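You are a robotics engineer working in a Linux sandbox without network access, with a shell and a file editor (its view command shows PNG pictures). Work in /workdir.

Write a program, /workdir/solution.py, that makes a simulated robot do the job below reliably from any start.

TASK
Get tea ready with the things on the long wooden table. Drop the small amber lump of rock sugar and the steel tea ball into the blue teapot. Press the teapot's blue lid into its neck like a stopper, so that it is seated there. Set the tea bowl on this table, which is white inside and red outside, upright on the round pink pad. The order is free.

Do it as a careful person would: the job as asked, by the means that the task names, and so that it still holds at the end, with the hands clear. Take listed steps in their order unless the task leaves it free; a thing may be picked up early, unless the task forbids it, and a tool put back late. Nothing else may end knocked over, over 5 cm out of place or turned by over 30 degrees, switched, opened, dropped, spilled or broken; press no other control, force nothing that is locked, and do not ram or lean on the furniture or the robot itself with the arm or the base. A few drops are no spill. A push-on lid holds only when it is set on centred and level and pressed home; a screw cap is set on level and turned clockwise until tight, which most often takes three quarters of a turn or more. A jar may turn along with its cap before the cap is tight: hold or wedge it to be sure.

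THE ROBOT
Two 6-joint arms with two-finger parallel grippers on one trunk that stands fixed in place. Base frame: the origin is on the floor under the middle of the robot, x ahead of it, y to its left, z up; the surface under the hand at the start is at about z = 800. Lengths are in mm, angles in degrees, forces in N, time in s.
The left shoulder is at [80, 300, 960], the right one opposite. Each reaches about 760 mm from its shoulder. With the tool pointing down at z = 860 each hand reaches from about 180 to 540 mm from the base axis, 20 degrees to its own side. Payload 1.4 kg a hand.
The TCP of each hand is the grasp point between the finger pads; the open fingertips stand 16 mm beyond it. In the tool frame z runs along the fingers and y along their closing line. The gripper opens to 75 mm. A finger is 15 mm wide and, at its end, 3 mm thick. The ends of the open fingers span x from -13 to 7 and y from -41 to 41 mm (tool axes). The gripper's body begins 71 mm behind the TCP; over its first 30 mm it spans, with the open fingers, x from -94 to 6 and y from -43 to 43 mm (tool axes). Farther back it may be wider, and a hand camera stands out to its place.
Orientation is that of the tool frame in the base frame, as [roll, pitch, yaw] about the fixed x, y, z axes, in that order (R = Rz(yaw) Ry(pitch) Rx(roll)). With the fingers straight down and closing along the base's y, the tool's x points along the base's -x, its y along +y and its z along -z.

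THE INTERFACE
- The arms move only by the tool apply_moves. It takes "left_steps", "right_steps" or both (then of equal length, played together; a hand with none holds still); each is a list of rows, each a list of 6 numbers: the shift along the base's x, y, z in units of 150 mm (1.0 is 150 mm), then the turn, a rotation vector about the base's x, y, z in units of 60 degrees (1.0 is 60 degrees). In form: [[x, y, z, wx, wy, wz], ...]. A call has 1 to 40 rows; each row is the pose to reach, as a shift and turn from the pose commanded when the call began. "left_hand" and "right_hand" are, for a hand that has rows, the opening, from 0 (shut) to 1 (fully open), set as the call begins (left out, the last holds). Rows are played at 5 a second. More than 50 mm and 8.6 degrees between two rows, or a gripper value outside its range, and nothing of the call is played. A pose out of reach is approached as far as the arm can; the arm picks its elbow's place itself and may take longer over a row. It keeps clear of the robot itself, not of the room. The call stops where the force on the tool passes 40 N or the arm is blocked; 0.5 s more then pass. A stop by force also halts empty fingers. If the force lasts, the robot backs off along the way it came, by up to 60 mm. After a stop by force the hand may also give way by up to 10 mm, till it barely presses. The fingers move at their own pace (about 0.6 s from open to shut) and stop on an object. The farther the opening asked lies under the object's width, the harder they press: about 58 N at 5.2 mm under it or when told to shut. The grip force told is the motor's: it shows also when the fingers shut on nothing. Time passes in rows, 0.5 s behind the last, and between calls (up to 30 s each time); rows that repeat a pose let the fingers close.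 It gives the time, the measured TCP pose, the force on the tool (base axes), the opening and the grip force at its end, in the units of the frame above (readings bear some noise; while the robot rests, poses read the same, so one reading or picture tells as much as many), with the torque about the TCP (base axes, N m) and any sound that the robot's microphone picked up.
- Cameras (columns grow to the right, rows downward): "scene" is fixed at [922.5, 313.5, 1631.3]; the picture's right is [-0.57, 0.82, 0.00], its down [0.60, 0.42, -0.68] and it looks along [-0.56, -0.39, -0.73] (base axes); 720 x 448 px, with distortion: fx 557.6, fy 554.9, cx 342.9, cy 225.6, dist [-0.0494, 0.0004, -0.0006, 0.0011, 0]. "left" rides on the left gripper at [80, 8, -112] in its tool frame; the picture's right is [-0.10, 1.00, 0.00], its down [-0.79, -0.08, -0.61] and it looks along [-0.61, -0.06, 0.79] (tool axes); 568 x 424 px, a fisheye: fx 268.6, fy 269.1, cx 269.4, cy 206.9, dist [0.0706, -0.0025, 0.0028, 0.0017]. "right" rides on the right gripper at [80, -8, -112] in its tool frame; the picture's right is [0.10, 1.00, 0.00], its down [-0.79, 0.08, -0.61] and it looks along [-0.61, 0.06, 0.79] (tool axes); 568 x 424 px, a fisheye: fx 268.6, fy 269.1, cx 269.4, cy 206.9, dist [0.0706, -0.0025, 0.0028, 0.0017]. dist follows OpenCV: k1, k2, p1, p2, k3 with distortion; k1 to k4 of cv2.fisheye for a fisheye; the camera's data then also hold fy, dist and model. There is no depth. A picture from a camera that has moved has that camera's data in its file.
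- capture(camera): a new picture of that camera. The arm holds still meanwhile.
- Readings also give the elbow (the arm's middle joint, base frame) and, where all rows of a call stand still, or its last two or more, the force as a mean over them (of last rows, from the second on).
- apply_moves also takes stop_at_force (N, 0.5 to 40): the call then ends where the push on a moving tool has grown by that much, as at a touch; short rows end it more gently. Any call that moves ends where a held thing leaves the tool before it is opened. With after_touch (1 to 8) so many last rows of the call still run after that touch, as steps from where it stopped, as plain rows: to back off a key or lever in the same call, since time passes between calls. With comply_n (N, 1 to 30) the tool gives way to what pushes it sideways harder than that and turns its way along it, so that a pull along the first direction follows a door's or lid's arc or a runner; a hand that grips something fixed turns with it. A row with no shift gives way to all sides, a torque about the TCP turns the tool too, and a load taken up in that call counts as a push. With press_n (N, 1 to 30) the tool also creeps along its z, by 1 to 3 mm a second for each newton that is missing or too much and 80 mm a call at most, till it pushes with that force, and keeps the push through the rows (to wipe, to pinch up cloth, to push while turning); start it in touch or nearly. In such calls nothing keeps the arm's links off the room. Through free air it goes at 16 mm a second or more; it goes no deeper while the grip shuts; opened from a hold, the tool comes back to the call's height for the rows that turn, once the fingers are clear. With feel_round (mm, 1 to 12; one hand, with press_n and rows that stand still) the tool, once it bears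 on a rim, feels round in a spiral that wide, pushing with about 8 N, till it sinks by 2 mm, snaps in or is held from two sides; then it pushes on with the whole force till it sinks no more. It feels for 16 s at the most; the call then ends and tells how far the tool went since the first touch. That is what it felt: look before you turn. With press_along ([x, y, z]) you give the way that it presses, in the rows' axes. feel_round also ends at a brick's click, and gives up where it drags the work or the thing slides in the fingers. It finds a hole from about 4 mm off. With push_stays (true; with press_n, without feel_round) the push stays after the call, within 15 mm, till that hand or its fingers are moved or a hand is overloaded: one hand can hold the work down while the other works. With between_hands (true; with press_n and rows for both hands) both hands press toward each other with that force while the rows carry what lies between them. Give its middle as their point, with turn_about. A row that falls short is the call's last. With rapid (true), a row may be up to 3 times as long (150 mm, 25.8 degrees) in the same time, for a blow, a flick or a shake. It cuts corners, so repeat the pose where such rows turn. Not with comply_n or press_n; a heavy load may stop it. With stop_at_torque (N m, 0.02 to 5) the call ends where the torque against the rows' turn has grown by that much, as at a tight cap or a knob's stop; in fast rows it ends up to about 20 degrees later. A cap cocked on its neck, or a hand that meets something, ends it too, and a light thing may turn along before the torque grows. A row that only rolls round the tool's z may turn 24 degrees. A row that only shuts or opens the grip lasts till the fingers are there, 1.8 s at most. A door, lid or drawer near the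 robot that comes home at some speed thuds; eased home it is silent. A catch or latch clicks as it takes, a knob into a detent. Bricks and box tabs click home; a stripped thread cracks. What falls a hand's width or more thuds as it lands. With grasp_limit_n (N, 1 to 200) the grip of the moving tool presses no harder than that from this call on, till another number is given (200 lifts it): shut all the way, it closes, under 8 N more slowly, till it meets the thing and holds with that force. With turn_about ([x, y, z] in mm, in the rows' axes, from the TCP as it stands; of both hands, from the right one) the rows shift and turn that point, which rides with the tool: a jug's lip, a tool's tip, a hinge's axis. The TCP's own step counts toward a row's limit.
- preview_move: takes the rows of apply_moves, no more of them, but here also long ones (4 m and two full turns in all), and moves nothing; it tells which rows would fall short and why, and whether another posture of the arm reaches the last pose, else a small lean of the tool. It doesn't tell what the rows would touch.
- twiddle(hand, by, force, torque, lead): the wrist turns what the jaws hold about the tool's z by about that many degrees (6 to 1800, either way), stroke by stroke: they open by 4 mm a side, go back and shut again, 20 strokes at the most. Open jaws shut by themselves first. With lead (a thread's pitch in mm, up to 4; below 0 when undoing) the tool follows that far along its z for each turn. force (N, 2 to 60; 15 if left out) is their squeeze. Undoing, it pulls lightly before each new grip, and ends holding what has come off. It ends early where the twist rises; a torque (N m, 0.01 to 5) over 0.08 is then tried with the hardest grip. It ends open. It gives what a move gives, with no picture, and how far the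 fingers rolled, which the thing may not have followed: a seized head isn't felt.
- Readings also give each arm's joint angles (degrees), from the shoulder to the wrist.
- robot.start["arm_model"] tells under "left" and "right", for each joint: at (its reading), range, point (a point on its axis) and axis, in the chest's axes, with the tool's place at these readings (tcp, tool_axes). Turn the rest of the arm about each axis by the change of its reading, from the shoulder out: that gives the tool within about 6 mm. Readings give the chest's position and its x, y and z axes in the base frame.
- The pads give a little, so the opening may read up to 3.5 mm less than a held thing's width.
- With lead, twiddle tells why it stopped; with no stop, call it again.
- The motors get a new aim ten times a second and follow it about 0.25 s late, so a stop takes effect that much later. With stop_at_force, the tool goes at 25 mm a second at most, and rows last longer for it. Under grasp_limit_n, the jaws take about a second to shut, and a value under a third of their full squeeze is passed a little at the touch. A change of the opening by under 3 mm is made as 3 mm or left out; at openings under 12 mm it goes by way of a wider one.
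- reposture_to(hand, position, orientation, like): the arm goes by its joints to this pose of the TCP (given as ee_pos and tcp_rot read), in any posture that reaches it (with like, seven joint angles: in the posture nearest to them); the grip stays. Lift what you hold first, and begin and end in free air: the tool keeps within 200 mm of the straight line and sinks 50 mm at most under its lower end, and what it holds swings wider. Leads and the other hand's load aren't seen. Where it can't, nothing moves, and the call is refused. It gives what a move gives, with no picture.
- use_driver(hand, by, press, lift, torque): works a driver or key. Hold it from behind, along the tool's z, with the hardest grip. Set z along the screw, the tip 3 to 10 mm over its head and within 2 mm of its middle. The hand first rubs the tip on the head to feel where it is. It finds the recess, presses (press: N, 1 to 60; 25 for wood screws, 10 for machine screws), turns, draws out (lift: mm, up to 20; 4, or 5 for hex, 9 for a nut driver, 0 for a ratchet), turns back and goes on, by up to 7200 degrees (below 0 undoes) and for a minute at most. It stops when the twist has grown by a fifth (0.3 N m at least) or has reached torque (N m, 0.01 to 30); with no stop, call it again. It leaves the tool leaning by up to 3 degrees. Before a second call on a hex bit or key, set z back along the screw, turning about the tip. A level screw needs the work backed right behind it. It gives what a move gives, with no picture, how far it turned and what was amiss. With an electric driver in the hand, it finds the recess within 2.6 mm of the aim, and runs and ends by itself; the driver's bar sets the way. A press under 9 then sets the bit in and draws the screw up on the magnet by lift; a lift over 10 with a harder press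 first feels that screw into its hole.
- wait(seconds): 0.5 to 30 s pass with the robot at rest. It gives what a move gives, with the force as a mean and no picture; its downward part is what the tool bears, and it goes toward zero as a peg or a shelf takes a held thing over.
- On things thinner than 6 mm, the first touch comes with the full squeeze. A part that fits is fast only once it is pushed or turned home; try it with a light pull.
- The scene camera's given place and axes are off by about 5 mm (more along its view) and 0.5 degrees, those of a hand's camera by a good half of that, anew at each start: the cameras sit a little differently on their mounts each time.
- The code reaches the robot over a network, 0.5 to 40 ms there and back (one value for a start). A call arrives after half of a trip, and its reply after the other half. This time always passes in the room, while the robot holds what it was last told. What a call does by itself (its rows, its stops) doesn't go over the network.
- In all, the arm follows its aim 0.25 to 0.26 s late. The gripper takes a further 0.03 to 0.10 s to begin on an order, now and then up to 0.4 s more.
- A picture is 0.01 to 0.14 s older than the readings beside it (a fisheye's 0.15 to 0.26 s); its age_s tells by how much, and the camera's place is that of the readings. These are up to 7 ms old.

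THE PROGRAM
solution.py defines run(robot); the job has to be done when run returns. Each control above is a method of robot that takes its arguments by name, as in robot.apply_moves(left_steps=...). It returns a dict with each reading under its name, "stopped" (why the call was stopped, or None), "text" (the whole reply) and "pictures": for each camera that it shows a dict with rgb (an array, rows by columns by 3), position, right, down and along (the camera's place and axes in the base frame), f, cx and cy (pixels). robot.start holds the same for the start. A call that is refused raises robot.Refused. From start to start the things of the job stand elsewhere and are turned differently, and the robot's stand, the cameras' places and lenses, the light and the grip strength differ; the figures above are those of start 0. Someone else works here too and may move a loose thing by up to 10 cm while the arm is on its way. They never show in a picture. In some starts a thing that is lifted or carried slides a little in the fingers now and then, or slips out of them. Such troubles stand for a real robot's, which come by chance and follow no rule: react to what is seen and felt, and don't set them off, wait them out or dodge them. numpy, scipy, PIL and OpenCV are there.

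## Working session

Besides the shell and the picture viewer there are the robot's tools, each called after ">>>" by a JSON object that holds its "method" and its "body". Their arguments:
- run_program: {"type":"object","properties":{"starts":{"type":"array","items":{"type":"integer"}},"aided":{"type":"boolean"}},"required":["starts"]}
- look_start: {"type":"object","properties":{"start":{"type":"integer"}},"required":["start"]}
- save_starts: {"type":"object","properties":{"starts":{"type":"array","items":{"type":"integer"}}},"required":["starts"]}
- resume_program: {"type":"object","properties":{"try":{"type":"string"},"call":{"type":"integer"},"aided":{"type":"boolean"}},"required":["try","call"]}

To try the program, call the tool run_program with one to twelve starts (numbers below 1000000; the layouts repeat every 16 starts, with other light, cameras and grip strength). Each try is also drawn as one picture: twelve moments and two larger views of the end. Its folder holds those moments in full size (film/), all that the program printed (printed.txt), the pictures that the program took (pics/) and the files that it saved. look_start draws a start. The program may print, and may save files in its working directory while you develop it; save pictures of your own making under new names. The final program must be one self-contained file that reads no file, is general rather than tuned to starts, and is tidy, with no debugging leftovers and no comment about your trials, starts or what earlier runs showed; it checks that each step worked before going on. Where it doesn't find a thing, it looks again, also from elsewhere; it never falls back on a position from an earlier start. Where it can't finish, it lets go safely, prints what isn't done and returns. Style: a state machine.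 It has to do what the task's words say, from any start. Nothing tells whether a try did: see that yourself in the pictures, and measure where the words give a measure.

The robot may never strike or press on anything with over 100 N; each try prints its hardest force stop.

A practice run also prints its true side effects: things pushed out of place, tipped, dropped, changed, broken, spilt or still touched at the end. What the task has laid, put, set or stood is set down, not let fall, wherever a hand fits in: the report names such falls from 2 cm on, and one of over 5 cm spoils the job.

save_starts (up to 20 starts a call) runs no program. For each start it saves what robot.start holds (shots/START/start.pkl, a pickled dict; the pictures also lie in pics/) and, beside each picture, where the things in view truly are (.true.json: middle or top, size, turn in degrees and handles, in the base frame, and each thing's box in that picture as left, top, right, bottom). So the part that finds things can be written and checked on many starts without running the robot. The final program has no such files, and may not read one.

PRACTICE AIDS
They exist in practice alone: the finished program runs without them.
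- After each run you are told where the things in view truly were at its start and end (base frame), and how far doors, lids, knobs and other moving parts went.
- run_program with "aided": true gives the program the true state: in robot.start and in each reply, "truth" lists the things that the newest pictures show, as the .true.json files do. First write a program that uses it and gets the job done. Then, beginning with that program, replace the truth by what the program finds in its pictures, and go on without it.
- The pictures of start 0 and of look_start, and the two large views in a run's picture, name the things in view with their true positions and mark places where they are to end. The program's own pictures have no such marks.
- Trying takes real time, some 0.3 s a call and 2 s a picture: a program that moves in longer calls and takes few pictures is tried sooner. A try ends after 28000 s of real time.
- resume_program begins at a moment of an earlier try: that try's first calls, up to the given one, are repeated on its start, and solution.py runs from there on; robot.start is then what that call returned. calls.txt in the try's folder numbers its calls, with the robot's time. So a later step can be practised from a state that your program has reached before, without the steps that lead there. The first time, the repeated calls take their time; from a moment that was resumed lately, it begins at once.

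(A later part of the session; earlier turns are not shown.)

View /workdir/pics/m.png

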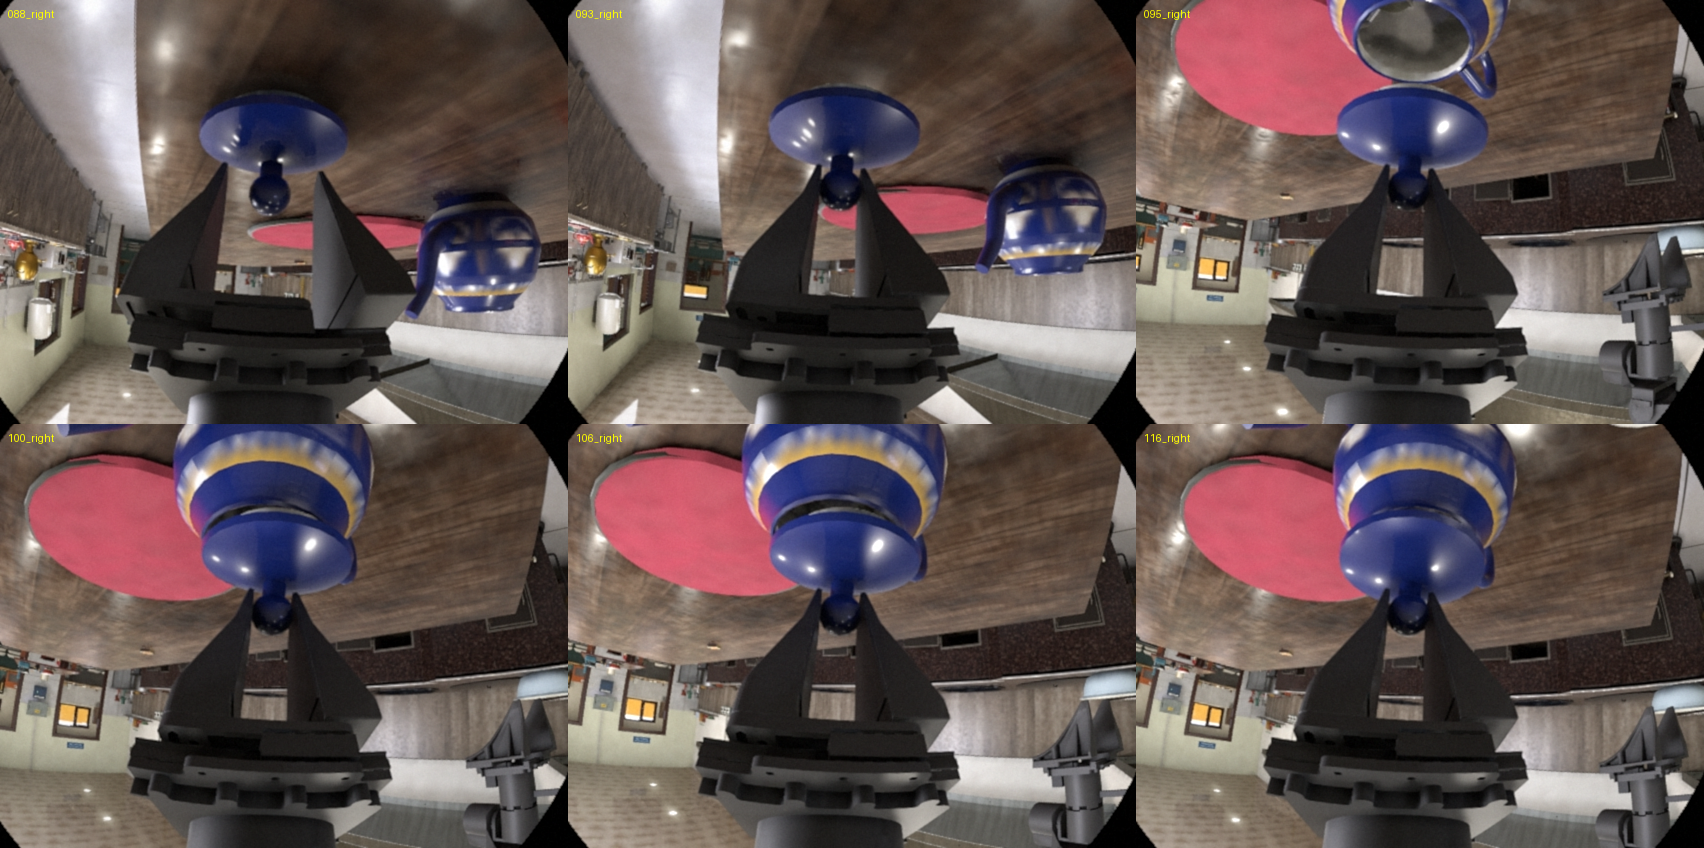

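```bash
cd /workdir; cat dev/base.py; cat src/d_things.py
```

```text
import sys,pickle,json,glob,time; sys.path.insert(0,'/workdir/dev')
for _f in sorted(glob.glob('/workdir/src/[a-z]_*.py')): exec(compile(open(_f).read(),_f,'exec'))
from mont import montage
from lib import start,truth
np.set_printoptions(suppress=True,linewidth=200,precision=2)
def rd(o,s): return Pose(np.array(o[s+'_ee_pos']),Rotation.from_euler('xyz',o[s+'_tcp_rot'],degrees=True).as_matrix())
def bgr(v,g=0.7): return (255*(v.rgb/255)**g).astype(np.uint8)[...,::-1].copy()

from replay import load_log
NAMES={'pad':'quilted pot pad','teapot':'teapot','tea bowl':'tea bowl','lid':'teapot lid','sugar':'rock sugar lump','tea ball':'filled tea ball'}
def cached(run):
    V=pickle.load(open(run+'/views.pkl','rb')); L=load_log(run); T={}
    for i,(n,k,o) in enumerate(L):
        for c,p in o.get('pictures',{}).items(): T[p['file'].split('/')[-1]]={t['name']:t for t in o.get('truth',[])}
    for d in V: d['truth']=T[d['pic']['file'].split('/')[-1]]; d['run']=run.split('/')[-1]
    return V
def view_of(d):
    v=View(dict(d['pic'],rgb=cv2.imread(d['pic']['file'])[...,::-1])); v.pose=Pose(*d['pose']); sh=v.clear.shape
    v.clear=np.float32(np.unpackbits(d['clear'])[:sh[0]*sh[1]].reshape(sh)); v.past_hand=np.float32(np.unpackbits(d['past'])[:sh[0]*sh[1]].reshape(sh)); return v
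def world_of(d):
    w=World.__new__(World); w.sightings=[]; w.things=tea_things(); w.pad,w.pot,w.bowl,w.lid,w.sugar,w.ball=w.things
    for t in w.things: t.pose=Pose(*d['things'][t.name]) if t.name in d['things'] else None
    w.by={t.name:t for t in w.things}; return w
def draw(v,thing,pose,im=None,col=(0,255,0),Z=1):
    im=cv2.resize(bgr(v),None,fx=Z,fy=Z,interpolation=cv2.INTER_CUBIC) if im is None else im
    for o in thing.outlines:
        P=o.points(pose,v.pose.p,60)
        for u,s in zip(v.project(P),np.broadcast_to(o.shown(pose,v.pose.p,P),60)):
            if s: cv2.circle(im,tuple(np.round((u+.5)*Z-.5).astype(int)),1 if Z>1 else 0,col,-1)
    return im
def crop(im,v,p,half,Z=1):
    u=(v.project(p)*Z).astype(int); h=int(half/v.pixel_size(p)*Z); return cv2.getRectSubPix(im,(2*h,2*h),tuple(map(float,u)))
# ---------------------------------------------------------------------------------------------
# The things and their outlines
# ---------------------------------------------------------------------------------------------

@dataclass(frozen=True)
class Outline:
    """The edge of an ellipsoid on a thing's axis, with a colour inside it.  A flat one is a circle.

    A circle painted on a cone shows only where the cone, whose normal rises by slope, faces the eye.
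    """
    colour: str
    radii: tuple
    height: float
    slope: float = 90.0

    def points(self, pose, eye, count, grow=0.0):
        centre = pose.place([0, 0, self.height])[..., None, :]
        local = (eye - centre) @ pose.R / self.radii
        toward, far = unit(local), np.maximum(length(local), 1.01)[..., None]
        second = unit(np.cross(toward, [1, 0, 0]))
        ring = circle(count)[:, :1] * np.cross(second, toward) + circle(count)[:, 1:2] * second
        size = np.sqrt(1 - far ** -2) * (1 + grow / self.radii[0])
        return centre + ((toward / far + size * ring) * self.radii) @ pose.R.T

    def shown(self, pose, eye, points):
        slope = np.radians(self.slope)
        normals = (circle(points.shape[-2]) * np.cos(slope) + UP * np.sin(slope)) @ pose.R.T
        return (self.slope == 90) | (np.sum(normals * unit(eye - points), -1) > 0.2)


@dataclass(frozen=True)
class Silhouette(Outline):
    """The edge of a convex, turned body whose rings are given as (radius, height)."""
    rings: tuple = ()

    def points(self, pose, eye, count, grow=0.0):
        centre = pose.place([0, 0, self.height])[..., None, :]
        local = (eye - centre) @ pose.R
        toward, second = unit(local), unit(np.cross(local, [1, 0, 0]))
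        ways = circle(count)[:, :1] * np.cross(second, toward) + circle(count)[:, 1:2] * second
        extremes = np.array([unit(ways * [1, 1, 0]) * r + UP * (z - self.height) for r, z in self.rings])
        extent = np.max(np.sum(extremes * ways, -1) / (1 - np.sum(extremes * toward, -1) / length(local)), 0)
        radii = np.min(extent[..., None, :] / np.maximum(circle(count) @ circle(count).T, 0.01), -1)
        return centre + (ways * (radii[..., None] + grow)) @ pose.R.T


@dataclass(eq=False)
class Thing:
    """A thing of the job, with the width at which it is gripped and the squeeze that it bears.

    Its profile lists (radius, height).  Its pose is that of its foot, where it was seen last;
    found tells whether the last look for it succeeded, and tried lists the tool's poses for taking it so far.
    """
    name: str
    outlines: tuple
    profile: tuple
    least_score: float
    width: float = 0.0
    squeeze: float = 0.0
    pose: Pose = None
    found: bool = False
    tried: list = field(default_factory=list)

    @property
    def radius(self):
        return max(radius for radius, _ in self.profile)

    @property
    def opening(self):
        """The gap between the fingers for taking it."""
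        return min(self.width + 28, FULL_GAP)

    @property
    def is_toppled(self):
        return self.pose is not None and self.pose.tilt > 90

    @property
    def may_have_fallen(self):
        return self.pose is None and bool(self.tried)

    def forget(self):
        self.pose, self.found = None, False

    def hull(self, pose=None):
        return (pose or self.pose).place(np.vstack([circle(16) * r + UP * z for r, z in self.profile]))

    def tubes(self):
        """Upright tubes that enclose it: x, y, inner and outer radius, top."""
        x, y, z = self.pose.p
        return [(x, y, -1, radius, z + height) for radius, height in self.profile[1:]]

    @property
    def margin(self):
        """How far inside and outside its outline colours are compared."""
        return min(0.15 * self.outlines[0].radii[0] + 4.5, 15)

    def visibility(self, view, places):
        """From 0 to 1: whether the view is near and steep enough to tell the thing at these places."""
        steepness = (view.pose.p[2] - TABLE) / np.maximum(apart(places, view.pose.p) - self.radius - 170, 1)
        return ramp(self.margin / view.pixel_size(places), 1.2, 3.5) * ramp(steepness, 0.48, 0.68)

    def probes(self, poses, eye):
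        """Rings of points that show its colour, and last one that does not."""
        return [self.outlines[0].points(poses, eye, 12, grow) for grow in (-self.margin, self.margin)]

    def is_promising(self, score):
        return score >= self.least_score

    def search(self, views, grounded, centre, reach):
        """Places within reach of centre where its colour shows: (place, score, each view's score).

        views lists (view, clear pixels); later ones count more, as the thing may have been moved.
        """
        step = 0.7 * self.margin
        grid = box(*(np.arange(-int(r / step), int(r / step) + 1) * step for r in reach), [0])
        places = grounded(centre + grid)
        found, seen = np.zeros((2, len(views), len(grid)))
        for i, (view, clear) in enumerate(views):
            image = view.likeness(self.outlines[0].colour)
            weight = 1.4 ** (i + 1 - len(views)) * self.visibility(view, places)
            for part in np.array_split(np.flatnonzero(weight), len(grid) // 2000 + 1):
                uv = view.project(np.array(self.probes(upright(places[part]), view.pose.p)))
                free = sample(clear, uv).min(0) > 0.99
                fall = np.clip(sample(image, uv[:-1]).max(0) - sample(image, uv[-1]), -0.3, 1)
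                found[i, part], seen[i, part] = weight[part] * np.mean([free * fall, free], -1)
        score = found.sum(0) / (seen.sum(0) + 0.2)
        peaks, least = [], 0.6 * score.max()
        while len(peaks) < 4 and score.max() >= least and self.is_promising(score.max()):
            best = score.argmax()
            peaks.append((places[best], score[best], found[:, best] / (seen[:, best] + 0.05)))
            score[length(grid - grid[best]) < 2.5 * self.margin] = -1
        return peaks

    def fit(self, views, pose, spread, slack, more=()):
        """The pose near this one that fits the views, the share of the outlines seen there, and their length."""
        def predict(x):
            parts = []
            for (view, clear), outline in itertools.product(views, self.outlines + more):
                points = outline.points(pose.moved(x), view.pose.p, 60)
                uv = view.project(points)
                parts.append((view.contrast(outline.colour), clear, uv, outward(uv),
                              outline.shown(pose.moved(x), view.pose.p, points)))
            return parts

        pixel = min(view.pixel_size(pose.p) for view, _ in views)
        reaches = np.round(np.geomspace(max(slack / pixel, 3), max(1.5 / pixel, 2), 5))
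        x, share, count = fit_edges(predict, np.maximum(spread, 1e-3), reaches, max(1.2 / pixel, 1.5))
        return pose.moved(x), share, count / 60

    def is_near(self, place):
        return self.pose is not None and apart(place, self.pose.p) < 12

    def refine(self, views, place, spread):
        """Like fit, for the thing standing upright near this place."""
        return self.fit(views, upright(place), [spread, spread, 1, 0, 0, 0], spread + 4)


class Pad(Thing):
    RADIUS, TOP = 160.0, 15.0


class Lump(Thing):
    """The sugar; the x axis of its pose runs along it."""

    def refine(self, views, place, spread):
        fits = [self.fit(views, Pose(place, about(2, yaw)), [6, 6, 1, 0, 0, 30], 6) for yaw in (0, 45, 90, 135)]
        return max(fits, key=lambda fit: fit[1])

    def shows_in(self, view, pixels, place):
        """Whether it shows in these pixels, round about this place: by an area of its colour."""
        return np.sum(pixels * view.likeness(self.outlines[0].colour)) * view.pixel_size(place) ** 2 > 80


class Ball(Thing):
    """The tea ball.  After a fall it may lie on its side, and its stem may point any way."""

    FALLEN_PROFILE = ((46, 0), (46, 28), (10, 64))

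    def refine(self, views, place, spread):
        if self.may_have_fallen:
            self.profile = self.FALLEN_PROFILE
        return super().refine(views, place, spread)

    def shows_in(self, view, pixels, place):
        """Whether it shows in these pixels, round about this place: grey on grey, by a sharp, round edge."""
        light = view.logs()[2]
        centres = place + box(*[np.arange(-42, 43, 2)] * 2, [22])
        uv = view.project(centres[:, None, None] + circle(32)[:, None] * np.linspace(17, 23, 5)[:, None])
        sharpness = sample(pixels * np.abs(light - cv2.GaussianBlur(light, (0, 0), 2)), uv).max(-1)
        return np.mean(sharpness > 0.06, -1).max() > 0.56


class Dish(Thing):
    """A thing that may, after a fall, lean on something or lie about as FALLEN tells, turned any way."""

    FALLEN = Pose(np.array([-22.0, 0.0, 10.0]), about(1, 25))
    UNDERSIDE = ()

    @property
    def is_tilted(self):
        return self.pose is not None and self.pose.tilt > 7

    def tubes(self):
        if not self.is_tilted:
            return super().tubes()
        hull = self.hull()
        middle = (hull.min(0) + hull.max(0)) / 2
        return [(*middle[:2], -1, apart(hull, middle).max(), hull[:, 2].max())]

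    def is_promising(self, score):
        """After a fall it may show less of its colour."""
        return super().is_promising(2 * score if self.may_have_fallen else score)

    def refine(self, views, place, spread):
        if self.may_have_fallen:
            return self.fit_stance(views, place)
        if not self.is_tilted:
            return super().refine(views, place, spread)
        return self.fit(views, Pose(np.r_[place[:2], self.pose.p[2]], self.pose.R), [spread, spread, 1, 0, 0, 0],
                        spread + 4, self.UNDERSIDE if self.is_toppled else ())

    def fit_stance(self, views, place):
        """Like refine, for any way in which it can lie.  One view alone does not tell which it is."""
        def fitted(*arguments):
            pose, share, extent = self.fit(views, *arguments)
            return pose, share * (pose.tilt < self.FALLEN.tilt + 24), extent

        fits = [fitted(Pose(place, about(2, azimuth)) @ self.FALLEN, [8, 8, 3, 6, 6, 15], 14, self.UNDERSIDE)
                for azimuth in range(0, 360, 30)]
        fallen, standing = max(fits, key=lambda fit: fit[1] ** 2 * fit[2]), super().refine(views, place, 10)
        fits = [fitted(guess[0], [3, 3, 3, 5, 5, 5], 8) for guess in (fallen, standing)]
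        pose, share, extent = max(fits, key=lambda fit: fit[1])
        return pose if pose.tilt > 7 else upright(pose.p), share * (share > 0.55 and extent > 1.4), extent


class Lid(Dish):
    """The lid.  Toppled, it lies on its knob and its rim; propped on the edge of its plug, it sinks onto its foot."""

    FALLEN = Pose(np.array([-8.0, 0.0, 40.0]), about(1, 133))
    PROPPED = Pose(np.array([9.0, 0.0, 24.0]), about(1, 45))
    UNDERSIDE = (Outline("white", (31, 31, 0.1), 0, slope=-89), Outline("blue", (10, 10, 10), 44))
    BLOB = Outline("blue", (40, 40, 40), 26)

    def probes(self, poses, eye):
        if self.may_have_fallen or self.is_toppled:
            return [self.BLOB.points(poses, eye, 12, grow) for grow in (-32, -22, -12, -3, 12)]
        return super().probes(poses, eye)


class Teapot(Thing):
    """The teapot; the x axis of its pose runs through spout and handle."""

    MOUTH, RIM, SEAT = 34.0, 116.0, 104.0

    @property
    def seat(self):
        """Where the foot of the seated lid is."""
        return self.pose.p + self.SEAT * UP

    def wings(self):
        """Convex bodies round spout and handle."""
        return [self.pose.place(box((60 * way, 118 * way), (-12, 12), (25, self.RIM))) for way in (-1, 1)]

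    def shoulder(self, eye):
        """Short lines along the edge of its blue shoulder, as far as that faces the eye."""
        points = self.outlines[1].points(self.pose, eye, 36)
        return np.stack([points, np.roll(points, 1, 0)], 1)[self.outlines[1].shown(self.pose, eye, points)]

    def tubes(self):
        wings = self.pose.place(box((-108, -92, -76, 76, 92, 108), [0], [self.RIM]))
        return ([(x, y, self.MOUTH, radius + 4, top) for x, y, _, radius, top in super().tubes()]
                + [(x, y, -1, 17, top) for x, y, top in wings])

    def refine(self, views, place, spread):
        pose, *quality = super().refine(views, place, spread)
        if self.is_near(pose.p):
            return Pose(pose.p, self.pose.R), *quality
        turns = Pose(pose.p, about(2, np.arange(0, 180, 4)))
        probes = turns.place(box((-110, -100, -90, -80, 80, 90, 100, 110), [0], (50, 65, 80, 95)))
        blue = 0
        for view, clear in views:
            beside = view.without([self.hull(pose)], clear) * view.likeness("blue")
            blue = blue + sample(beside, view.project(probes)).sum(-1)
        return Pose(pose.p, turns.R[np.argmax(blue)]), *quality

    def contains(self, thing, view):
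        """Whether the sugar or the tea ball shows through its mouth in a view from straight above."""
        mouth = self.pose.place(circle(24) * (self.MOUTH - 2) + self.RIM * UP)
        return thing.shows_in(view, view.clear - view.without([mouth], border=0), self.pose.p)

    def is_covered(self, view):
        """Whether its mouth looks blue in the view, as under the lid."""
        uv = view.project(self.pose.place(np.vstack([circle(12) * r + self.RIM * UP for r in (10, 17, 24)])))
        clear = sample(view.clear, uv) > 0.99
        return clear.sum() > 6 and sample(view.likeness("blue"), uv[clear]).mean() > 0.45


def tea_things():
    """The things, the large ones first."""
    belly = ((43, 1), (52, 12), (60, 25), (64.5, 40), (66, 55), (64.5, 70), (58, 85), (48, 100), (38.5, 116))
    ball = ((10.5, 0.5), (17.5, 13), (21.5, 20.5), (17.5, 29.5), (12, 35), (5, 38))
    return (Pad("pad", (Outline("pink", (160, 160, 3), 13),), ((167, 0), (167, 15)), 0.35),
            Teapot("teapot", (Silhouette("blue", (65, 65, 62), 56, rings=belly),
                              Outline("blue", (47.8, 47.8, 0.1), 100, slope=30),
                              Outline("unblue", (34.6, 34.6, 0.1), 115.7, slope=89)),
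                   ((48, 0), (67, 35), (67, 78), (54, 100), (40, 117)), 0.28, 4, 40),
            Dish("tea bowl", (Outline("white", (57, 57, 0.5), 52),), ((28, 0), (47, 25), (58, 53)), 0.45, 4, 35),
            Lid("lid", (Outline("blue", (41, 41, 3.5), 12.5),),
                ((34, 0), (42, 9), (42, 17), (20, 25), (11, 54)), 0.45, 20, 60),
            Lump("sugar", (Outline("amber", (13.5, 9.2, 7.8), 8),), ((14, 0), (14, 16)), 0.3, 19, 7),
            Ball("tea ball", (Silhouette("steel", (21, 21, 19), 20, rings=ball),),
                 ((12, 0), (23, 20), (20, 36), (10, 64)), 0.32, 42, 20))
```

```bash
cd /workdir; cat src/g_plan.py; cat src/b_view.py
```

```text
# ---------------------------------------------------------------------------------------------
# Choosing poses and routes.  A plan is (cost, pose); one that cannot be done costs infinitely much.
# ---------------------------------------------------------------------------------------------

LEANS = (-16.0, -8.0, 0.0, 8.0, 16.0, 22.0, 28.0, 33.0, 38.0, 42.0, 45.0, 48.0)
RELAY_COST = 40.0
TEAPOT_SLIDE = 40.0
HIGH_MARGIN, LOW_MARGIN = 25.0, 20.0


def cheapest(plans):
    cost, choice = min(plans, key=lambda plan: plan[0], default=(np.inf, None))
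    return cost, choice if cost < np.inf else None


def holding(point, at, R):
    """The tool's pose, turned by R, that has this point at the place 'at' of the tool frame."""
    return Pose(np.array(point, float) - R @ np.array(at, float), R)


def rim_pinch(roll, slant=0):
    """The tool in the lid's frame, with one finger on its plug and one on its dome."""
    return holding((-30, 0, 12), (-2.5, 0, 0), facing(0, 90 + slant, roll))


def grasps(world, thing):
    """Plans for the tool in a thing's frame: bowl and teapot are taken by the wall, the lid by its knob."""
    if thing.is_toppled:
        return [((slant / 12) ** 2, rim_pinch(roll, slant)) for roll in (-90, 90) for slant in (0, 12, 24, 36)]
    if thing in (world.bowl, world.pot):
        rim, wall = ((-56, 0, 52), 22) if thing is world.bowl else ((-37, 0, Teapot.RIM), -22)
        return [((lean / 35) ** 2, holding(rim, (-4, 0, -7), facing(0, wall, roll) @ about(1, -lean)))
                for roll in (-90, 90) for lean in (0, 15, 28, 40)]
    height, at = {world.lid: (44, (-2.5, 0, 3)), world.ball: (21, (-2, 0, 2)), world.sugar: (8, (2, 0, 11))}[thing]
    return [((lean / 24) ** 2, holding((0, 0, height), at, facing(0, lean))) for lean in LEANS]


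def best_turn(world, arm, foot, grasp, gap, but, held=None, prefer=None, onward=30 * UP):
    """Turn a grasp about the z axis of the pose foot for the best reach and clearance.

    The arm must also, or nearly, reach the pose drawn back for a look, and the pose shifted onward.
    """
    poses = Pose(foot.p, foot.R @ about(2, np.arange(-180.0, 180.0, 5.0))) @ grasp
    q = np.array([arm.linkage.rough_joints(each) for each in (poses, poses.backed(70), poses.shifted(onward))])
    slack = arm.chain.slack(q)
    fit = np.flatnonzero((slack[0] > 2.5) & (slack.min(0) > -4))
    if not len(fit):
        return np.inf, None
    poses, slack, q = poses[fit], np.maximum(slack.min(0)[fit], 1.5), q[0, fit]
    room = np.minimum(world.clearance(poses, gap, but, held),
                      world.clearance(poses.backed(40), gap, but) + 5)
    cost = ((6 / slack) ** 2 + (8 / np.maximum(room, 0.1)) ** 2 + (q[:, 4] / 40) ** 2 + (q[:, 5] / 110) ** 2
            + (prefer(poses) if prefer else 0))
    return cheapest((cost[i], poses[i]) for i in np.flatnonzero(room > 3.5))


def plan_drop(world, arm, thing, held):
    """The pose from which a held thing drops into the teapot by the shortest way."""
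    centre, plans = held.place([0, 0, thing.outlines[0].height]), []
    for lean, height in itertools.product(range(0, 51, 10), (-6, 6, 18, 28, 38)):
        grasp = holding((0, 0, Teapot.RIM + height), centre, facing(0, lean))
        cost, pose = best_turn(world, arm, world.pot.pose, grasp, thing.width + 2, (thing,), thing.hull(held))
        plans.append((cost + (lean / 40) ** 2 + ((height + 6) / 14) ** 2, pose))
    return cheapest(plans)


def plan_peek(world):
    """The arm and the pose at which its camera, straight above the teapot, sees all of the bottom."""
    plans = []
    for arm, lean, aside in itertools.product(world.arms, (-20, -10), range(-30, 31, 15)):
        eye = holding((0, 0, Teapot.RIM + 185), arm.linkage.mount.p, facing(0, lean) @ about(0, aside))
        cost, pose = best_turn(world, arm, world.pot.pose, eye, FULL_GAP, ())
        plans.append((cost + (aside / 30) ** 2, (arm, pose)))
    return cheapest(plans)


def plan_standing(world, arm, thing, held, places, costs):
    """The pose at which a held thing stands upright at one of these places, apart from the other things."""
    for x, y, _, radius, _ in (tube for other in world.standing((thing, world.pad)) for tube in other.tubes()):
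        costs = np.where(apart(places, np.array([x, y, 0])) > radius + thing.radius + 20, costs, np.inf)
    plans = []
    for i in np.argsort(costs):
        if costs[i] < cheapest(plans)[0]:
            cost, pose = best_turn(world, arm, upright(places[i]), held.inverse(), thing.opening, (thing,))
            plans.append((cost + costs[i], pose))
    return cheapest(plans)


def plan_delivery(world, arm, thing, held):
    """The pose at which a held thing is where it is to go; the bowl as near the pad's middle as can be."""
    if thing is world.lid:
        return best_turn(world, arm, upright(world.pot.seat), held.inverse(), thing.opening, (thing,))
    if thing is not world.bowl:
        return plan_drop(world, arm, thing, held)
    middle, short = world.pad.pose.p + Pad.TOP * UP, np.arange(0, 101, 10)
    inward = unit((arm.chain.root - middle) * [1, 1, 0])
    return plan_standing(world, arm, thing, held, middle + np.outer(short, inward), (short / 20) ** 2)


def plan_parking(world, arm, thing, held):
    """The pose at which a held thing stands on the bare table, if possible between the arms.

    The table is known to reach as far as things have been seen on it.
    """
    low, high = np.min(world.sightings, 0), np.max(world.sightings, 0)
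    places = box(np.arange(max(low[0] + 40, 300), 571, 30), np.arange(low[1] + 20, high[1] - 20, 30), [TABLE])
    if world.pad.pose is not None:
        places = places[apart(places, world.pad.pose.p) > world.pad.radius + thing.radius]
    return plan_standing(world, arm, thing, held, places, (apart(places, np.array([380, 0, 0])) / 60) ** 2)


def askew(poses, thing):
    """By how much the fingers' closing line is off the line across a thing."""
    off = angle_between(poses.R[..., 1] * [1, 1, 0], thing.pose.R[:, 1])
    return np.minimum(off, 180 - off)


def plan_pick(world, thing):
    """The arm and the pose for taking a thing, so that it can be brought to its place or to the other arm.

    From the third try on, the poses that were tried before are shunned.  For sugar that has fallen
    onto the pad, the fingertips have to come as near to that as they otherwise do to the table.
    """
    def prefer(poses):
        cost = sum(2 * (angle_between(poses.R[..., 0], pose.R[:, 0]) < 20) for pose in thing.tried[1:])
        if thing.is_toppled:
            return cost + (angle_between(poses.R[..., 2], -UP) / 30) ** 4
        if thing is world.sugar:
            return cost + np.minimum((askew(poses, thing) / 10) ** 2, 3 + ((90 - askew(poses, thing)) / 8) ** 2)
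        return cost

    plans = []
    but = (thing, world.pad) if thing is world.sugar and thing.pose.p[2] > TABLE + Pad.TOP / 2 else (thing,)
    for arm, (extra, grasp) in itertools.product(world.arms, grasps(world, thing)):
        cost, pose = best_turn(world, arm, thing.pose, grasp, thing.opening, but, prefer=prefer)
        if cost + extra < cheapest(plans)[0]:
            onward = 0 if thing.is_toppled else plan_delivery(world, arm, thing, grasp.inverse())[0]
            plans.append((cost + extra + min(onward, RELAY_COST), (arm, pose)))
    return cheapest(plans)


def plan_slide(world):
    """The arm, the pose and the shift for sliding the teapot to where it has most room."""
    pot, plans = world.pot, []
    tubes, shifts = np.array(pot.tubes()), TEAPOT_SLIDE * circle(24)
    gaps = [apart(tubes[:, :3] + shifts[:, None], other.pose.p) - tubes[:, 3] - other.radius
            for other in world.standing((pot,))]
    shift = shifts[np.argmax(np.min(gaps, (0, 2)))]
    for arm, (extra, grasp) in itertools.product(world.arms, grasps(world, pot)):
        cost, pose = best_turn(world, arm, pot.pose, grasp, pot.opening, (pot,), onward=shift,
                               prefer=lambda poses: (askew(poses, pot) / 30) ** 6)
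        plans.append((cost + extra, (arm, pose, shift)))
    return cheapest(plans)


def lack_of_room(world, arm, poses, margin):
    """How much of a margin the hand and its load lack along a way; less of it is asked near the way's ends."""
    poses = Pose(np.array([pose.p for pose in poses]), np.array([pose.R for pose in poses]))
    room = world.clearance(poses, max(arm.gap, 1), (arm.load,), arm.load.hull(arm.held) if arm.load else None)
    if room.min() < min(room[0] - 1, room[-1] - 1, 4):
        return np.inf
    asked = np.min([room[end] - 2 + 0.2 * length(poses.p - poses.p[end]) for end in (0, -1)], 0)
    return max(np.max(np.minimum(asked, margin) - room), 0)


def high_ways(arm, goal):
    """Corners, as joint angles, of ways up, across and down to a pose; the lowest first."""
    def height(steps):
        return max(arm.pose.p[2] + rises[steps[0]], goal.p[2] + rises[steps[1]]), sum(steps)

    rises = (0, 30, 60, 90, 120, 160, 200)
    up, down = ([arm.linkage.joints(pose.shifted(rise * UP)) for rise in rises] for pose in (arm.pose, goal))
    return [[arm.q] + up[1:first + 1] + down[last::-1]
            for first, last in sorted(itertools.product(range(len(rises)), repeat=2), key=height)]


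def low_ways(world, arm, goal):
    """Corners of level ways to a pose, the shortest first: aside, ahead past what is between, and back in."""
    begin, end, ways = arm.load_pose, goal @ arm.held, []
    for aside, ahead, back in itertools.product(range(-330, 331, 30), (0.5, 0.75, 0.95), (0, 10)):
        out = begin.p + [0, aside, 0]
        past = Pose(out + [ahead, 0, 1] * (end.p - begin.p), end.R)
        ways += [[begin, begin.shifted([-back, 0, 0]), Pose(out, about(2, yaw) @ begin.R), past, end]
                 for yaw in (0, aside / 20)]
    for way in sorted(ways, key=lambda way: length(np.diff([pose.p for pose in way], axis=0)).sum()):
        corners = [pose @ arm.held.inverse() for pose in way]
        poses = between(corners, 30)
        if (lack_of_room(world, arm, corners[:1] + poses, LOW_MARGIN) < 8
                and min(arm.chain.slack(arm.linkage.joints(pose)) for pose in corners[2:4]) > 2):
            yield [arm.q] + [arm.linkage.joints(pose) for pose in poses]


def plan_way(world, arm, ways, margin, enough):
    """Joint angles along the first way that lacks little enough of a margin, or else along the one that lacks least."""
    plans = []
    for corners in ways:
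        path = np.vstack([np.linspace(a, b, int(np.abs(b - a).max() / 2) + 1, endpoint=False)
                          for a, b in zip(corners, corners[1:])] + corners[-1:])
        plans.append((lack_of_room(world, arm, [arm.linkage.true_pose(q) for q in path], margin), path))
        if plans[-1][0] <= enough:
            break
    return cheapest(plans)


def route(world, arm, goal):
    """Joint angles that lead to a pose.  The bowl goes round things if it can, so that it has not far to fall."""
    lack, path = plan_way(world, arm, low_ways(world, arm, goal) if arm.load is world.bowl else (), LOW_MARGIN, 3)
    if lack > 8:
        path = plan_way(world, arm, high_ways(arm, goal), HIGH_MARGIN, 0)[1]
    if path is None:
        raise Setback(f"no free way for the {arm.side} hand")
    return path
# ---------------------------------------------------------------------------------------------
# Pictures
# ---------------------------------------------------------------------------------------------

def sample(image, uv):
    """The image's values at pixel positions; 0 outside it."""
    flat = np.asarray(uv, np.float32).reshape(-1, 2)
    count = len(flat)
    padded = np.resize(flat, (count // 1024 + 1, 1024, 2)) if count else np.zeros((1, 1, 2), np.float32)
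    return cv2.remap(image, padded, None, cv2.INTER_LINEAR).ravel()[:count].reshape(uv.shape[:-1])


class View:
    """A picture, its camera, and which of its pixels the robot leaves clear."""

    def __init__(self, picture):
        self.rgb = np.asarray(picture["rgb"], np.float32)
        axes = np.array([picture["right"], picture["down"], picture["along"]], float).T
        self.given = Pose(np.array(picture["position"], float), turn(turn_of(axes)))
        self.pose = self.given
        self.focal = np.array([picture["f"], picture.get("fy", picture["f"])])
        self.centre = np.array([picture["cx"], picture["cy"]])
        self.dist = np.array(picture.get("dist", np.zeros(5)), float)
        self.fisheye = picture.get("model") == "fisheye"
        self.clear = np.zeros(self.rgb.shape[:2], np.float32)
        self.clear[2:-2, 2:-2] = 1
        if self.fisheye:
            rows, columns = np.indices(self.clear.shape)
            self.clear[np.hypot(columns - self.centre[0], rows - self.centre[1]) > 1.13 * self.focal[0]] = 0
        self.maps = {}

    def project(self, points, pose=None):
        pose = pose or self.pose
        x, y, z = np.moveaxis((points - pose.p) @ pose.R, -1, 0)
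        k = self.dist
        if self.fisheye:
            r = np.hypot(x, y) + 1e-9
            angle = np.minimum(np.arctan2(r, z), 1.45)
            s = angle * angle
            gain = angle * (1 + s * (k[0] + s * (k[1] + s * (k[2] + s * k[3])))) / r
            u, v = x * gain, y * gain
        else:
            z = np.maximum(z, 0.6 * np.hypot(x, y) + 1e-6)
            x, y = x / z, y / z
            s = x * x + y * y
            gain = 1 + s * (k[0] + s * (k[1] + s * k[4]))
            u = x * gain + 2 * k[2] * x * y + k[3] * (s + 2 * x * x)
            v = y * gain + 2 * k[3] * x * y + k[2] * (s + 2 * y * y)
        return np.stack([u, v], -1) * self.focal + self.centre

    def pixel_size(self, points):
        """The width of a pixel at these points."""
        return length(points - self.pose.p) / self.focal[0]

    def without(self, bodies, clear=None, border=3):
        """The clear pixels, less those that show any of these convex bodies."""
        clear = (self.clear if clear is None else clear).copy()
        for points in bodies:
            if ((points - self.pose.p) @ self.pose.R[:, 2]).max() > 0:
                hull = cv2.convexHull(np.round(self.project(points)).astype(np.int32))
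                cv2.fillConvexPoly(clear, hull, 0)
                cv2.polylines(clear, [hull], True, 0, 2 * border + 1)
        return clear

    def logs(self):
        """Logarithms of red over green, blue over green, and of the brightness."""
        if "logs" not in self.maps:
            r, g, b = np.moveaxis(np.log(cv2.GaussianBlur(self.rgb, (0, 0), 1.1) + 4), -1, 0)
            self.maps["logs"] = (r - g, b - g, (r + g + b) / 3)
        return self.maps["logs"]

    def likeness(self, colour):
        """How much each pixel looks like the colour; a step of 1 is a full edge."""
        if colour not in self.maps:
            red, blue, light = self.logs()
            self.maps[colour] = np.float32({
                "blue": lambda: ramp(blue - red, -0.03, 0.3),
                "pink": lambda: ramp(red, 0.38, 0.55) * ramp(blue, -0.2, -0.05),
                "amber": lambda: ramp(-blue, 0.3, 0.55) * ramp(red, 0.08, 0.2) * ramp(-red, -0.75, -0.6),
                "white": lambda: np.maximum(light - np.abs(red) - np.abs(blue), 3.9) / 0.8,
                "steel": lambda: ramp(-red - 0.6 * blue + 0.42 * self.patch("pink"), -0.13, 0.08),
                "finger": lambda: -(red - blue) / 0.25 - light / 0.8,
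            }[colour]())
        return self.maps[colour]

    def patch(self, colour):
        """1 within the largest patch of the colour, whatever lies on it, and 0 elsewhere."""
        coloured, area = np.uint8(self.likeness(colour) > 0.5), np.zeros_like(self.clear)
        borders = cv2.findContours(coloured, cv2.RETR_EXTERNAL, cv2.CHAIN_APPROX_SIMPLE)[0]
        if borders:
            cv2.fillConvexPoly(area, cv2.convexHull(max(borders, key=cv2.contourArea)), 1)
        return cv2.erode(area, np.ones((7, 7)))

    def contrast(self, colour):
        """A linear mix of the channels that falls by about 1 from the colour to the table."""
        if (colour,) not in self.maps:
            mix = {"blue": (-1 / 60, 0, 1 / 60), "pink": (1 / 80, -1 / 80, 0), "white": (0, 0, 1 / 80),
                   "unblue": (1 / 60, 0, -1 / 60), "amber": (1 / 90, 1 / 90, -1 / 45)}.get(colour)
            self.maps[colour,] = (self.likeness(colour) if mix is None else
                                  cv2.GaussianBlur(self.rgb @ np.float32(mix), (0, 0), 0.7))
        return self.maps[colour,]


def outward(uv):
    """Outward normals of closed outlines whose points run against the clock, seen from the camera."""
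    tangent = unit(np.roll(uv, -1, -2) - np.roll(uv, 1, -2))
    return np.stack([-tangent[..., 1], tangent[..., 0]], -1)


def find_edges(image, clear, uv, normals, reach):
    """For each point, the offset along its normal to where the image falls most, and that fall."""
    offsets = np.arange(-reach - 1.5, reach + 1.51, 0.5)
    line = uv[:, None] + normals[:, None] * offsets[:, None]
    profile, free = sample(image, line), sample(clear, line) > 0.99
    fall = (profile[:, :-4] - profile[:, 4:]) * (free[:, :-4] & free[:, 4:])
    offsets = offsets[2:-2]
    best = np.argmax((fall * (1 - 0.4 * (offsets / (reach + 1)) ** 2))[:, 1:-1], 1) + 1
    rows = np.arange(len(uv))
    before, peak, after = fall[rows, best - 1], fall[rows, best], fall[rows, best + 1]
    fine = np.clip(0.25 * (before - after) / np.minimum(before - 2 * peak + after, -1e-6), -0.5, 0.5)
    return offsets[best] + fine, peak * (peak >= np.maximum(before, after))


def fit_edges(predict, spread, reaches, tolerance=1.5, weakest=0.1):
    """Fit a model's parameters, which start at 0 with this spread, to edges in pictures.

    predict(x) lists (image, clear, points, normals, usable) for each outline.  Returns the
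    parameters, the share of the usable points that lie on an edge, and how many were usable.
    """
    spread = np.array(spread, float)
    x = np.zeros(len(spread))
    for reach in reaches:
        outlines = predict(x)
        uv, normals = (np.vstack([o[i] for o in outlines]) for i in (2, 3))
        usable = np.concatenate([o[4] & (sample(o[1], o[2]) > 0.99) for o in outlines])
        offset, fall = np.hstack([find_edges(*o[:4], reach) for o in outlines])
        slopes = np.stack([np.sum((np.vstack([o[2] for o in predict(x + d)]) - uv) * normals, -1)
                           for d in 0.02 * np.diag(spread)], -1) / 0.02
        trust = usable * ramp(fall, weakest / 2, weakest * 2) / 0.8 ** 2
        step = np.zeros(len(x))
        for scale in np.geomspace(reach, max(0.5, reach / 6), 6):
            weight = trust / (1 + ((offset - slopes @ step) / scale) ** 2)
            step = np.linalg.solve((slopes.T * weight) @ slopes + np.eye(len(x)),
                                   (slopes.T * weight) @ offset - x / spread)
        x = x + step * spread
    on_edge = usable & (fall > weakest) & (np.abs(offset - slopes @ step) < tolerance)
    return x, on_edge.sum() / max(usable.sum(), 1), int(usable.sum())
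```

>>> {"method": "save_starts", "body": {"starts": [5022]}}

```text
shots/5022: start.pkl, pics/000_scene.true.json, pics/000_right.true.json, pics/000_left.true.json
```

```bash
cd /workdir; cat runs/059_start5022/pics/100_right.json; cat dev/lib.py | head -30; sed -n 1,60p dev/replay.py
```

```text
{"position": [391.3, -14.6, 1010.1], "right": [-0.7494, 0.6567, -0.0841], "down": [0.1717, 0.3155, 0.9333], "along": [0.6394, 0.685, -0.3491], "f": 268.6, "cx": 269.4, "cy": 206.9, "fy": 269.1, "dist": [0.0706, -0.0025, 0.0028, 0.0017], "model": "fisheye", "age_s": 0.237}import numpy as np, cv2, pickle, json
from scipy.spatial.transform import Rotation as Rot
from scipy.optimize import least_squares
def rpy(a): return Rot.from_euler('xyz',a,degrees=True).as_matrix()
def rv(v): return Rot.from_rotvec(np.radians(v)).as_matrix()
def logr(R): return np.degrees(Rot.from_matrix(R).as_rotvec())
DOWN=np.array([[-1.,0,0],[0,1,0],[0,0,-1]])
J=[0,1,3,4,5,6]
class Kin:
    def __init__(s,start,side):
        m=start['arm_model'][side]
        C=np.array(start['chest axes']).T; c=np.array(start['chest position'])
        s.at=np.array(m['at'])[J]; s.rng=np.array(m['range'])[J]
        s.pt=np.array(m['point'])[J]@C.T+c; s.ax=np.array(m['axis'])[J]@C.T
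        s.ax/=np.linalg.norm(s.ax,axis=1)[:,None]
        s.tcp=C@np.array(m['tcp'])+c; s.R0=Rot.from_matrix(C@np.array(m['tool_axes']).T).as_matrix()
    def chain(s,q):
        R=np.eye(3); t=np.zeros(3); P=[];A=[]
        for i in range(6):
            P.append(R@s.pt[i]+t); A.append(R@s.ax[i])
            Ri=cv2.Rodrigues(s.ax[i]*np.radians(q[i]-s.at[i]))[0]
            t=t+R@(s.pt[i]-Ri@s.pt[i]); R=R@Ri
        return R@s.tcp+t,R@s.R0,np.array(P),np.array(A)
    def fk(s,q): return s.chain(q)[:2]
    def ik(s,p,R,q0=None,margin=2):
        q=np.array(s.at if q0 is None else q0,float)
        for it in range(60):
            pp,RR,P,A=s.chain(q)
            e=np.r_[p-pp,200*cv2.Rodrigues(R@RR.T)[0].ravel()]
            if np.linalg.norm(e)<0.05: break
# replays a logged run offline with the present src (or the run's own solution.py with own=True)
import sys,os,glob,pickle,cv2,numpy as np
class Stop(BaseException): pass
def load_log(run):
    L=pickle.load(open(run+'/log.pkl','rb')); pics=[f for f in sorted(glob.glob(run+'/pics/*.png'),key=lambda f:int(os.path.basename(f).split('_')[0])) if not os.path.basename(f).startswith('000')]
    for c,p in L[0][2]['pictures'].items(): p['file']=f'{run}/pics/000_{c}.png'
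    it=iter(pics)
    for n,k,o in L[1:]:
        for c,p in o.get('pictures',{}).items(): p['file']=next(it)
    return L
def with_rgb(o):
    o=dict(o); o['pictures']={c:dict(p,rgb=cv2.imread(p['file'])[...,::-1].copy()) for c,p in o.get('pictures',{}).items()}; return o
class Replay:
    replay=1
    class Refused(Exception): pass
    def __init__(s,run,until=None): s.L=load_log(run); s.i=0; s.start=with_rgb(s.L[0][2]); s.until=until or len(s.L)-1
    def __getattr__(s,n):
        def g(**k):
            if s.i>=s.until: raise Stop()
            s.i+=1
            if s.L[s.i][0]!=n or s.L[s.i][1].get('camera')!=k.get('camera'): print('DIVERGED at',s.i,n,s.L[s.i][0]); raise Stop()
            return with_rgb(s.L[s.i][2])
        return g
def replay(run,until=None,own=False,quiet=False,patch=None):
    G={'__name__':'sol'}
    files=[run+'/solution.py'] if own else sorted(glob.glob('/workdir/src/[a-z]_*.py'))+['/workdir/dev/tail.py']
    for f in files: exec(compile(open(f).read(),f,'exec'),G)
    if quiet: G['print']=lambda *a,**k:None
    if patch: patch(G)
    try: G['run'](Replay(run,until))
    except Stop: pass
    return G,G['_R'][-1]
if __name__=='__main__':
    replay(sys.argv[1],int(sys.argv[2]) if len(sys.argv)>2 else None)
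```

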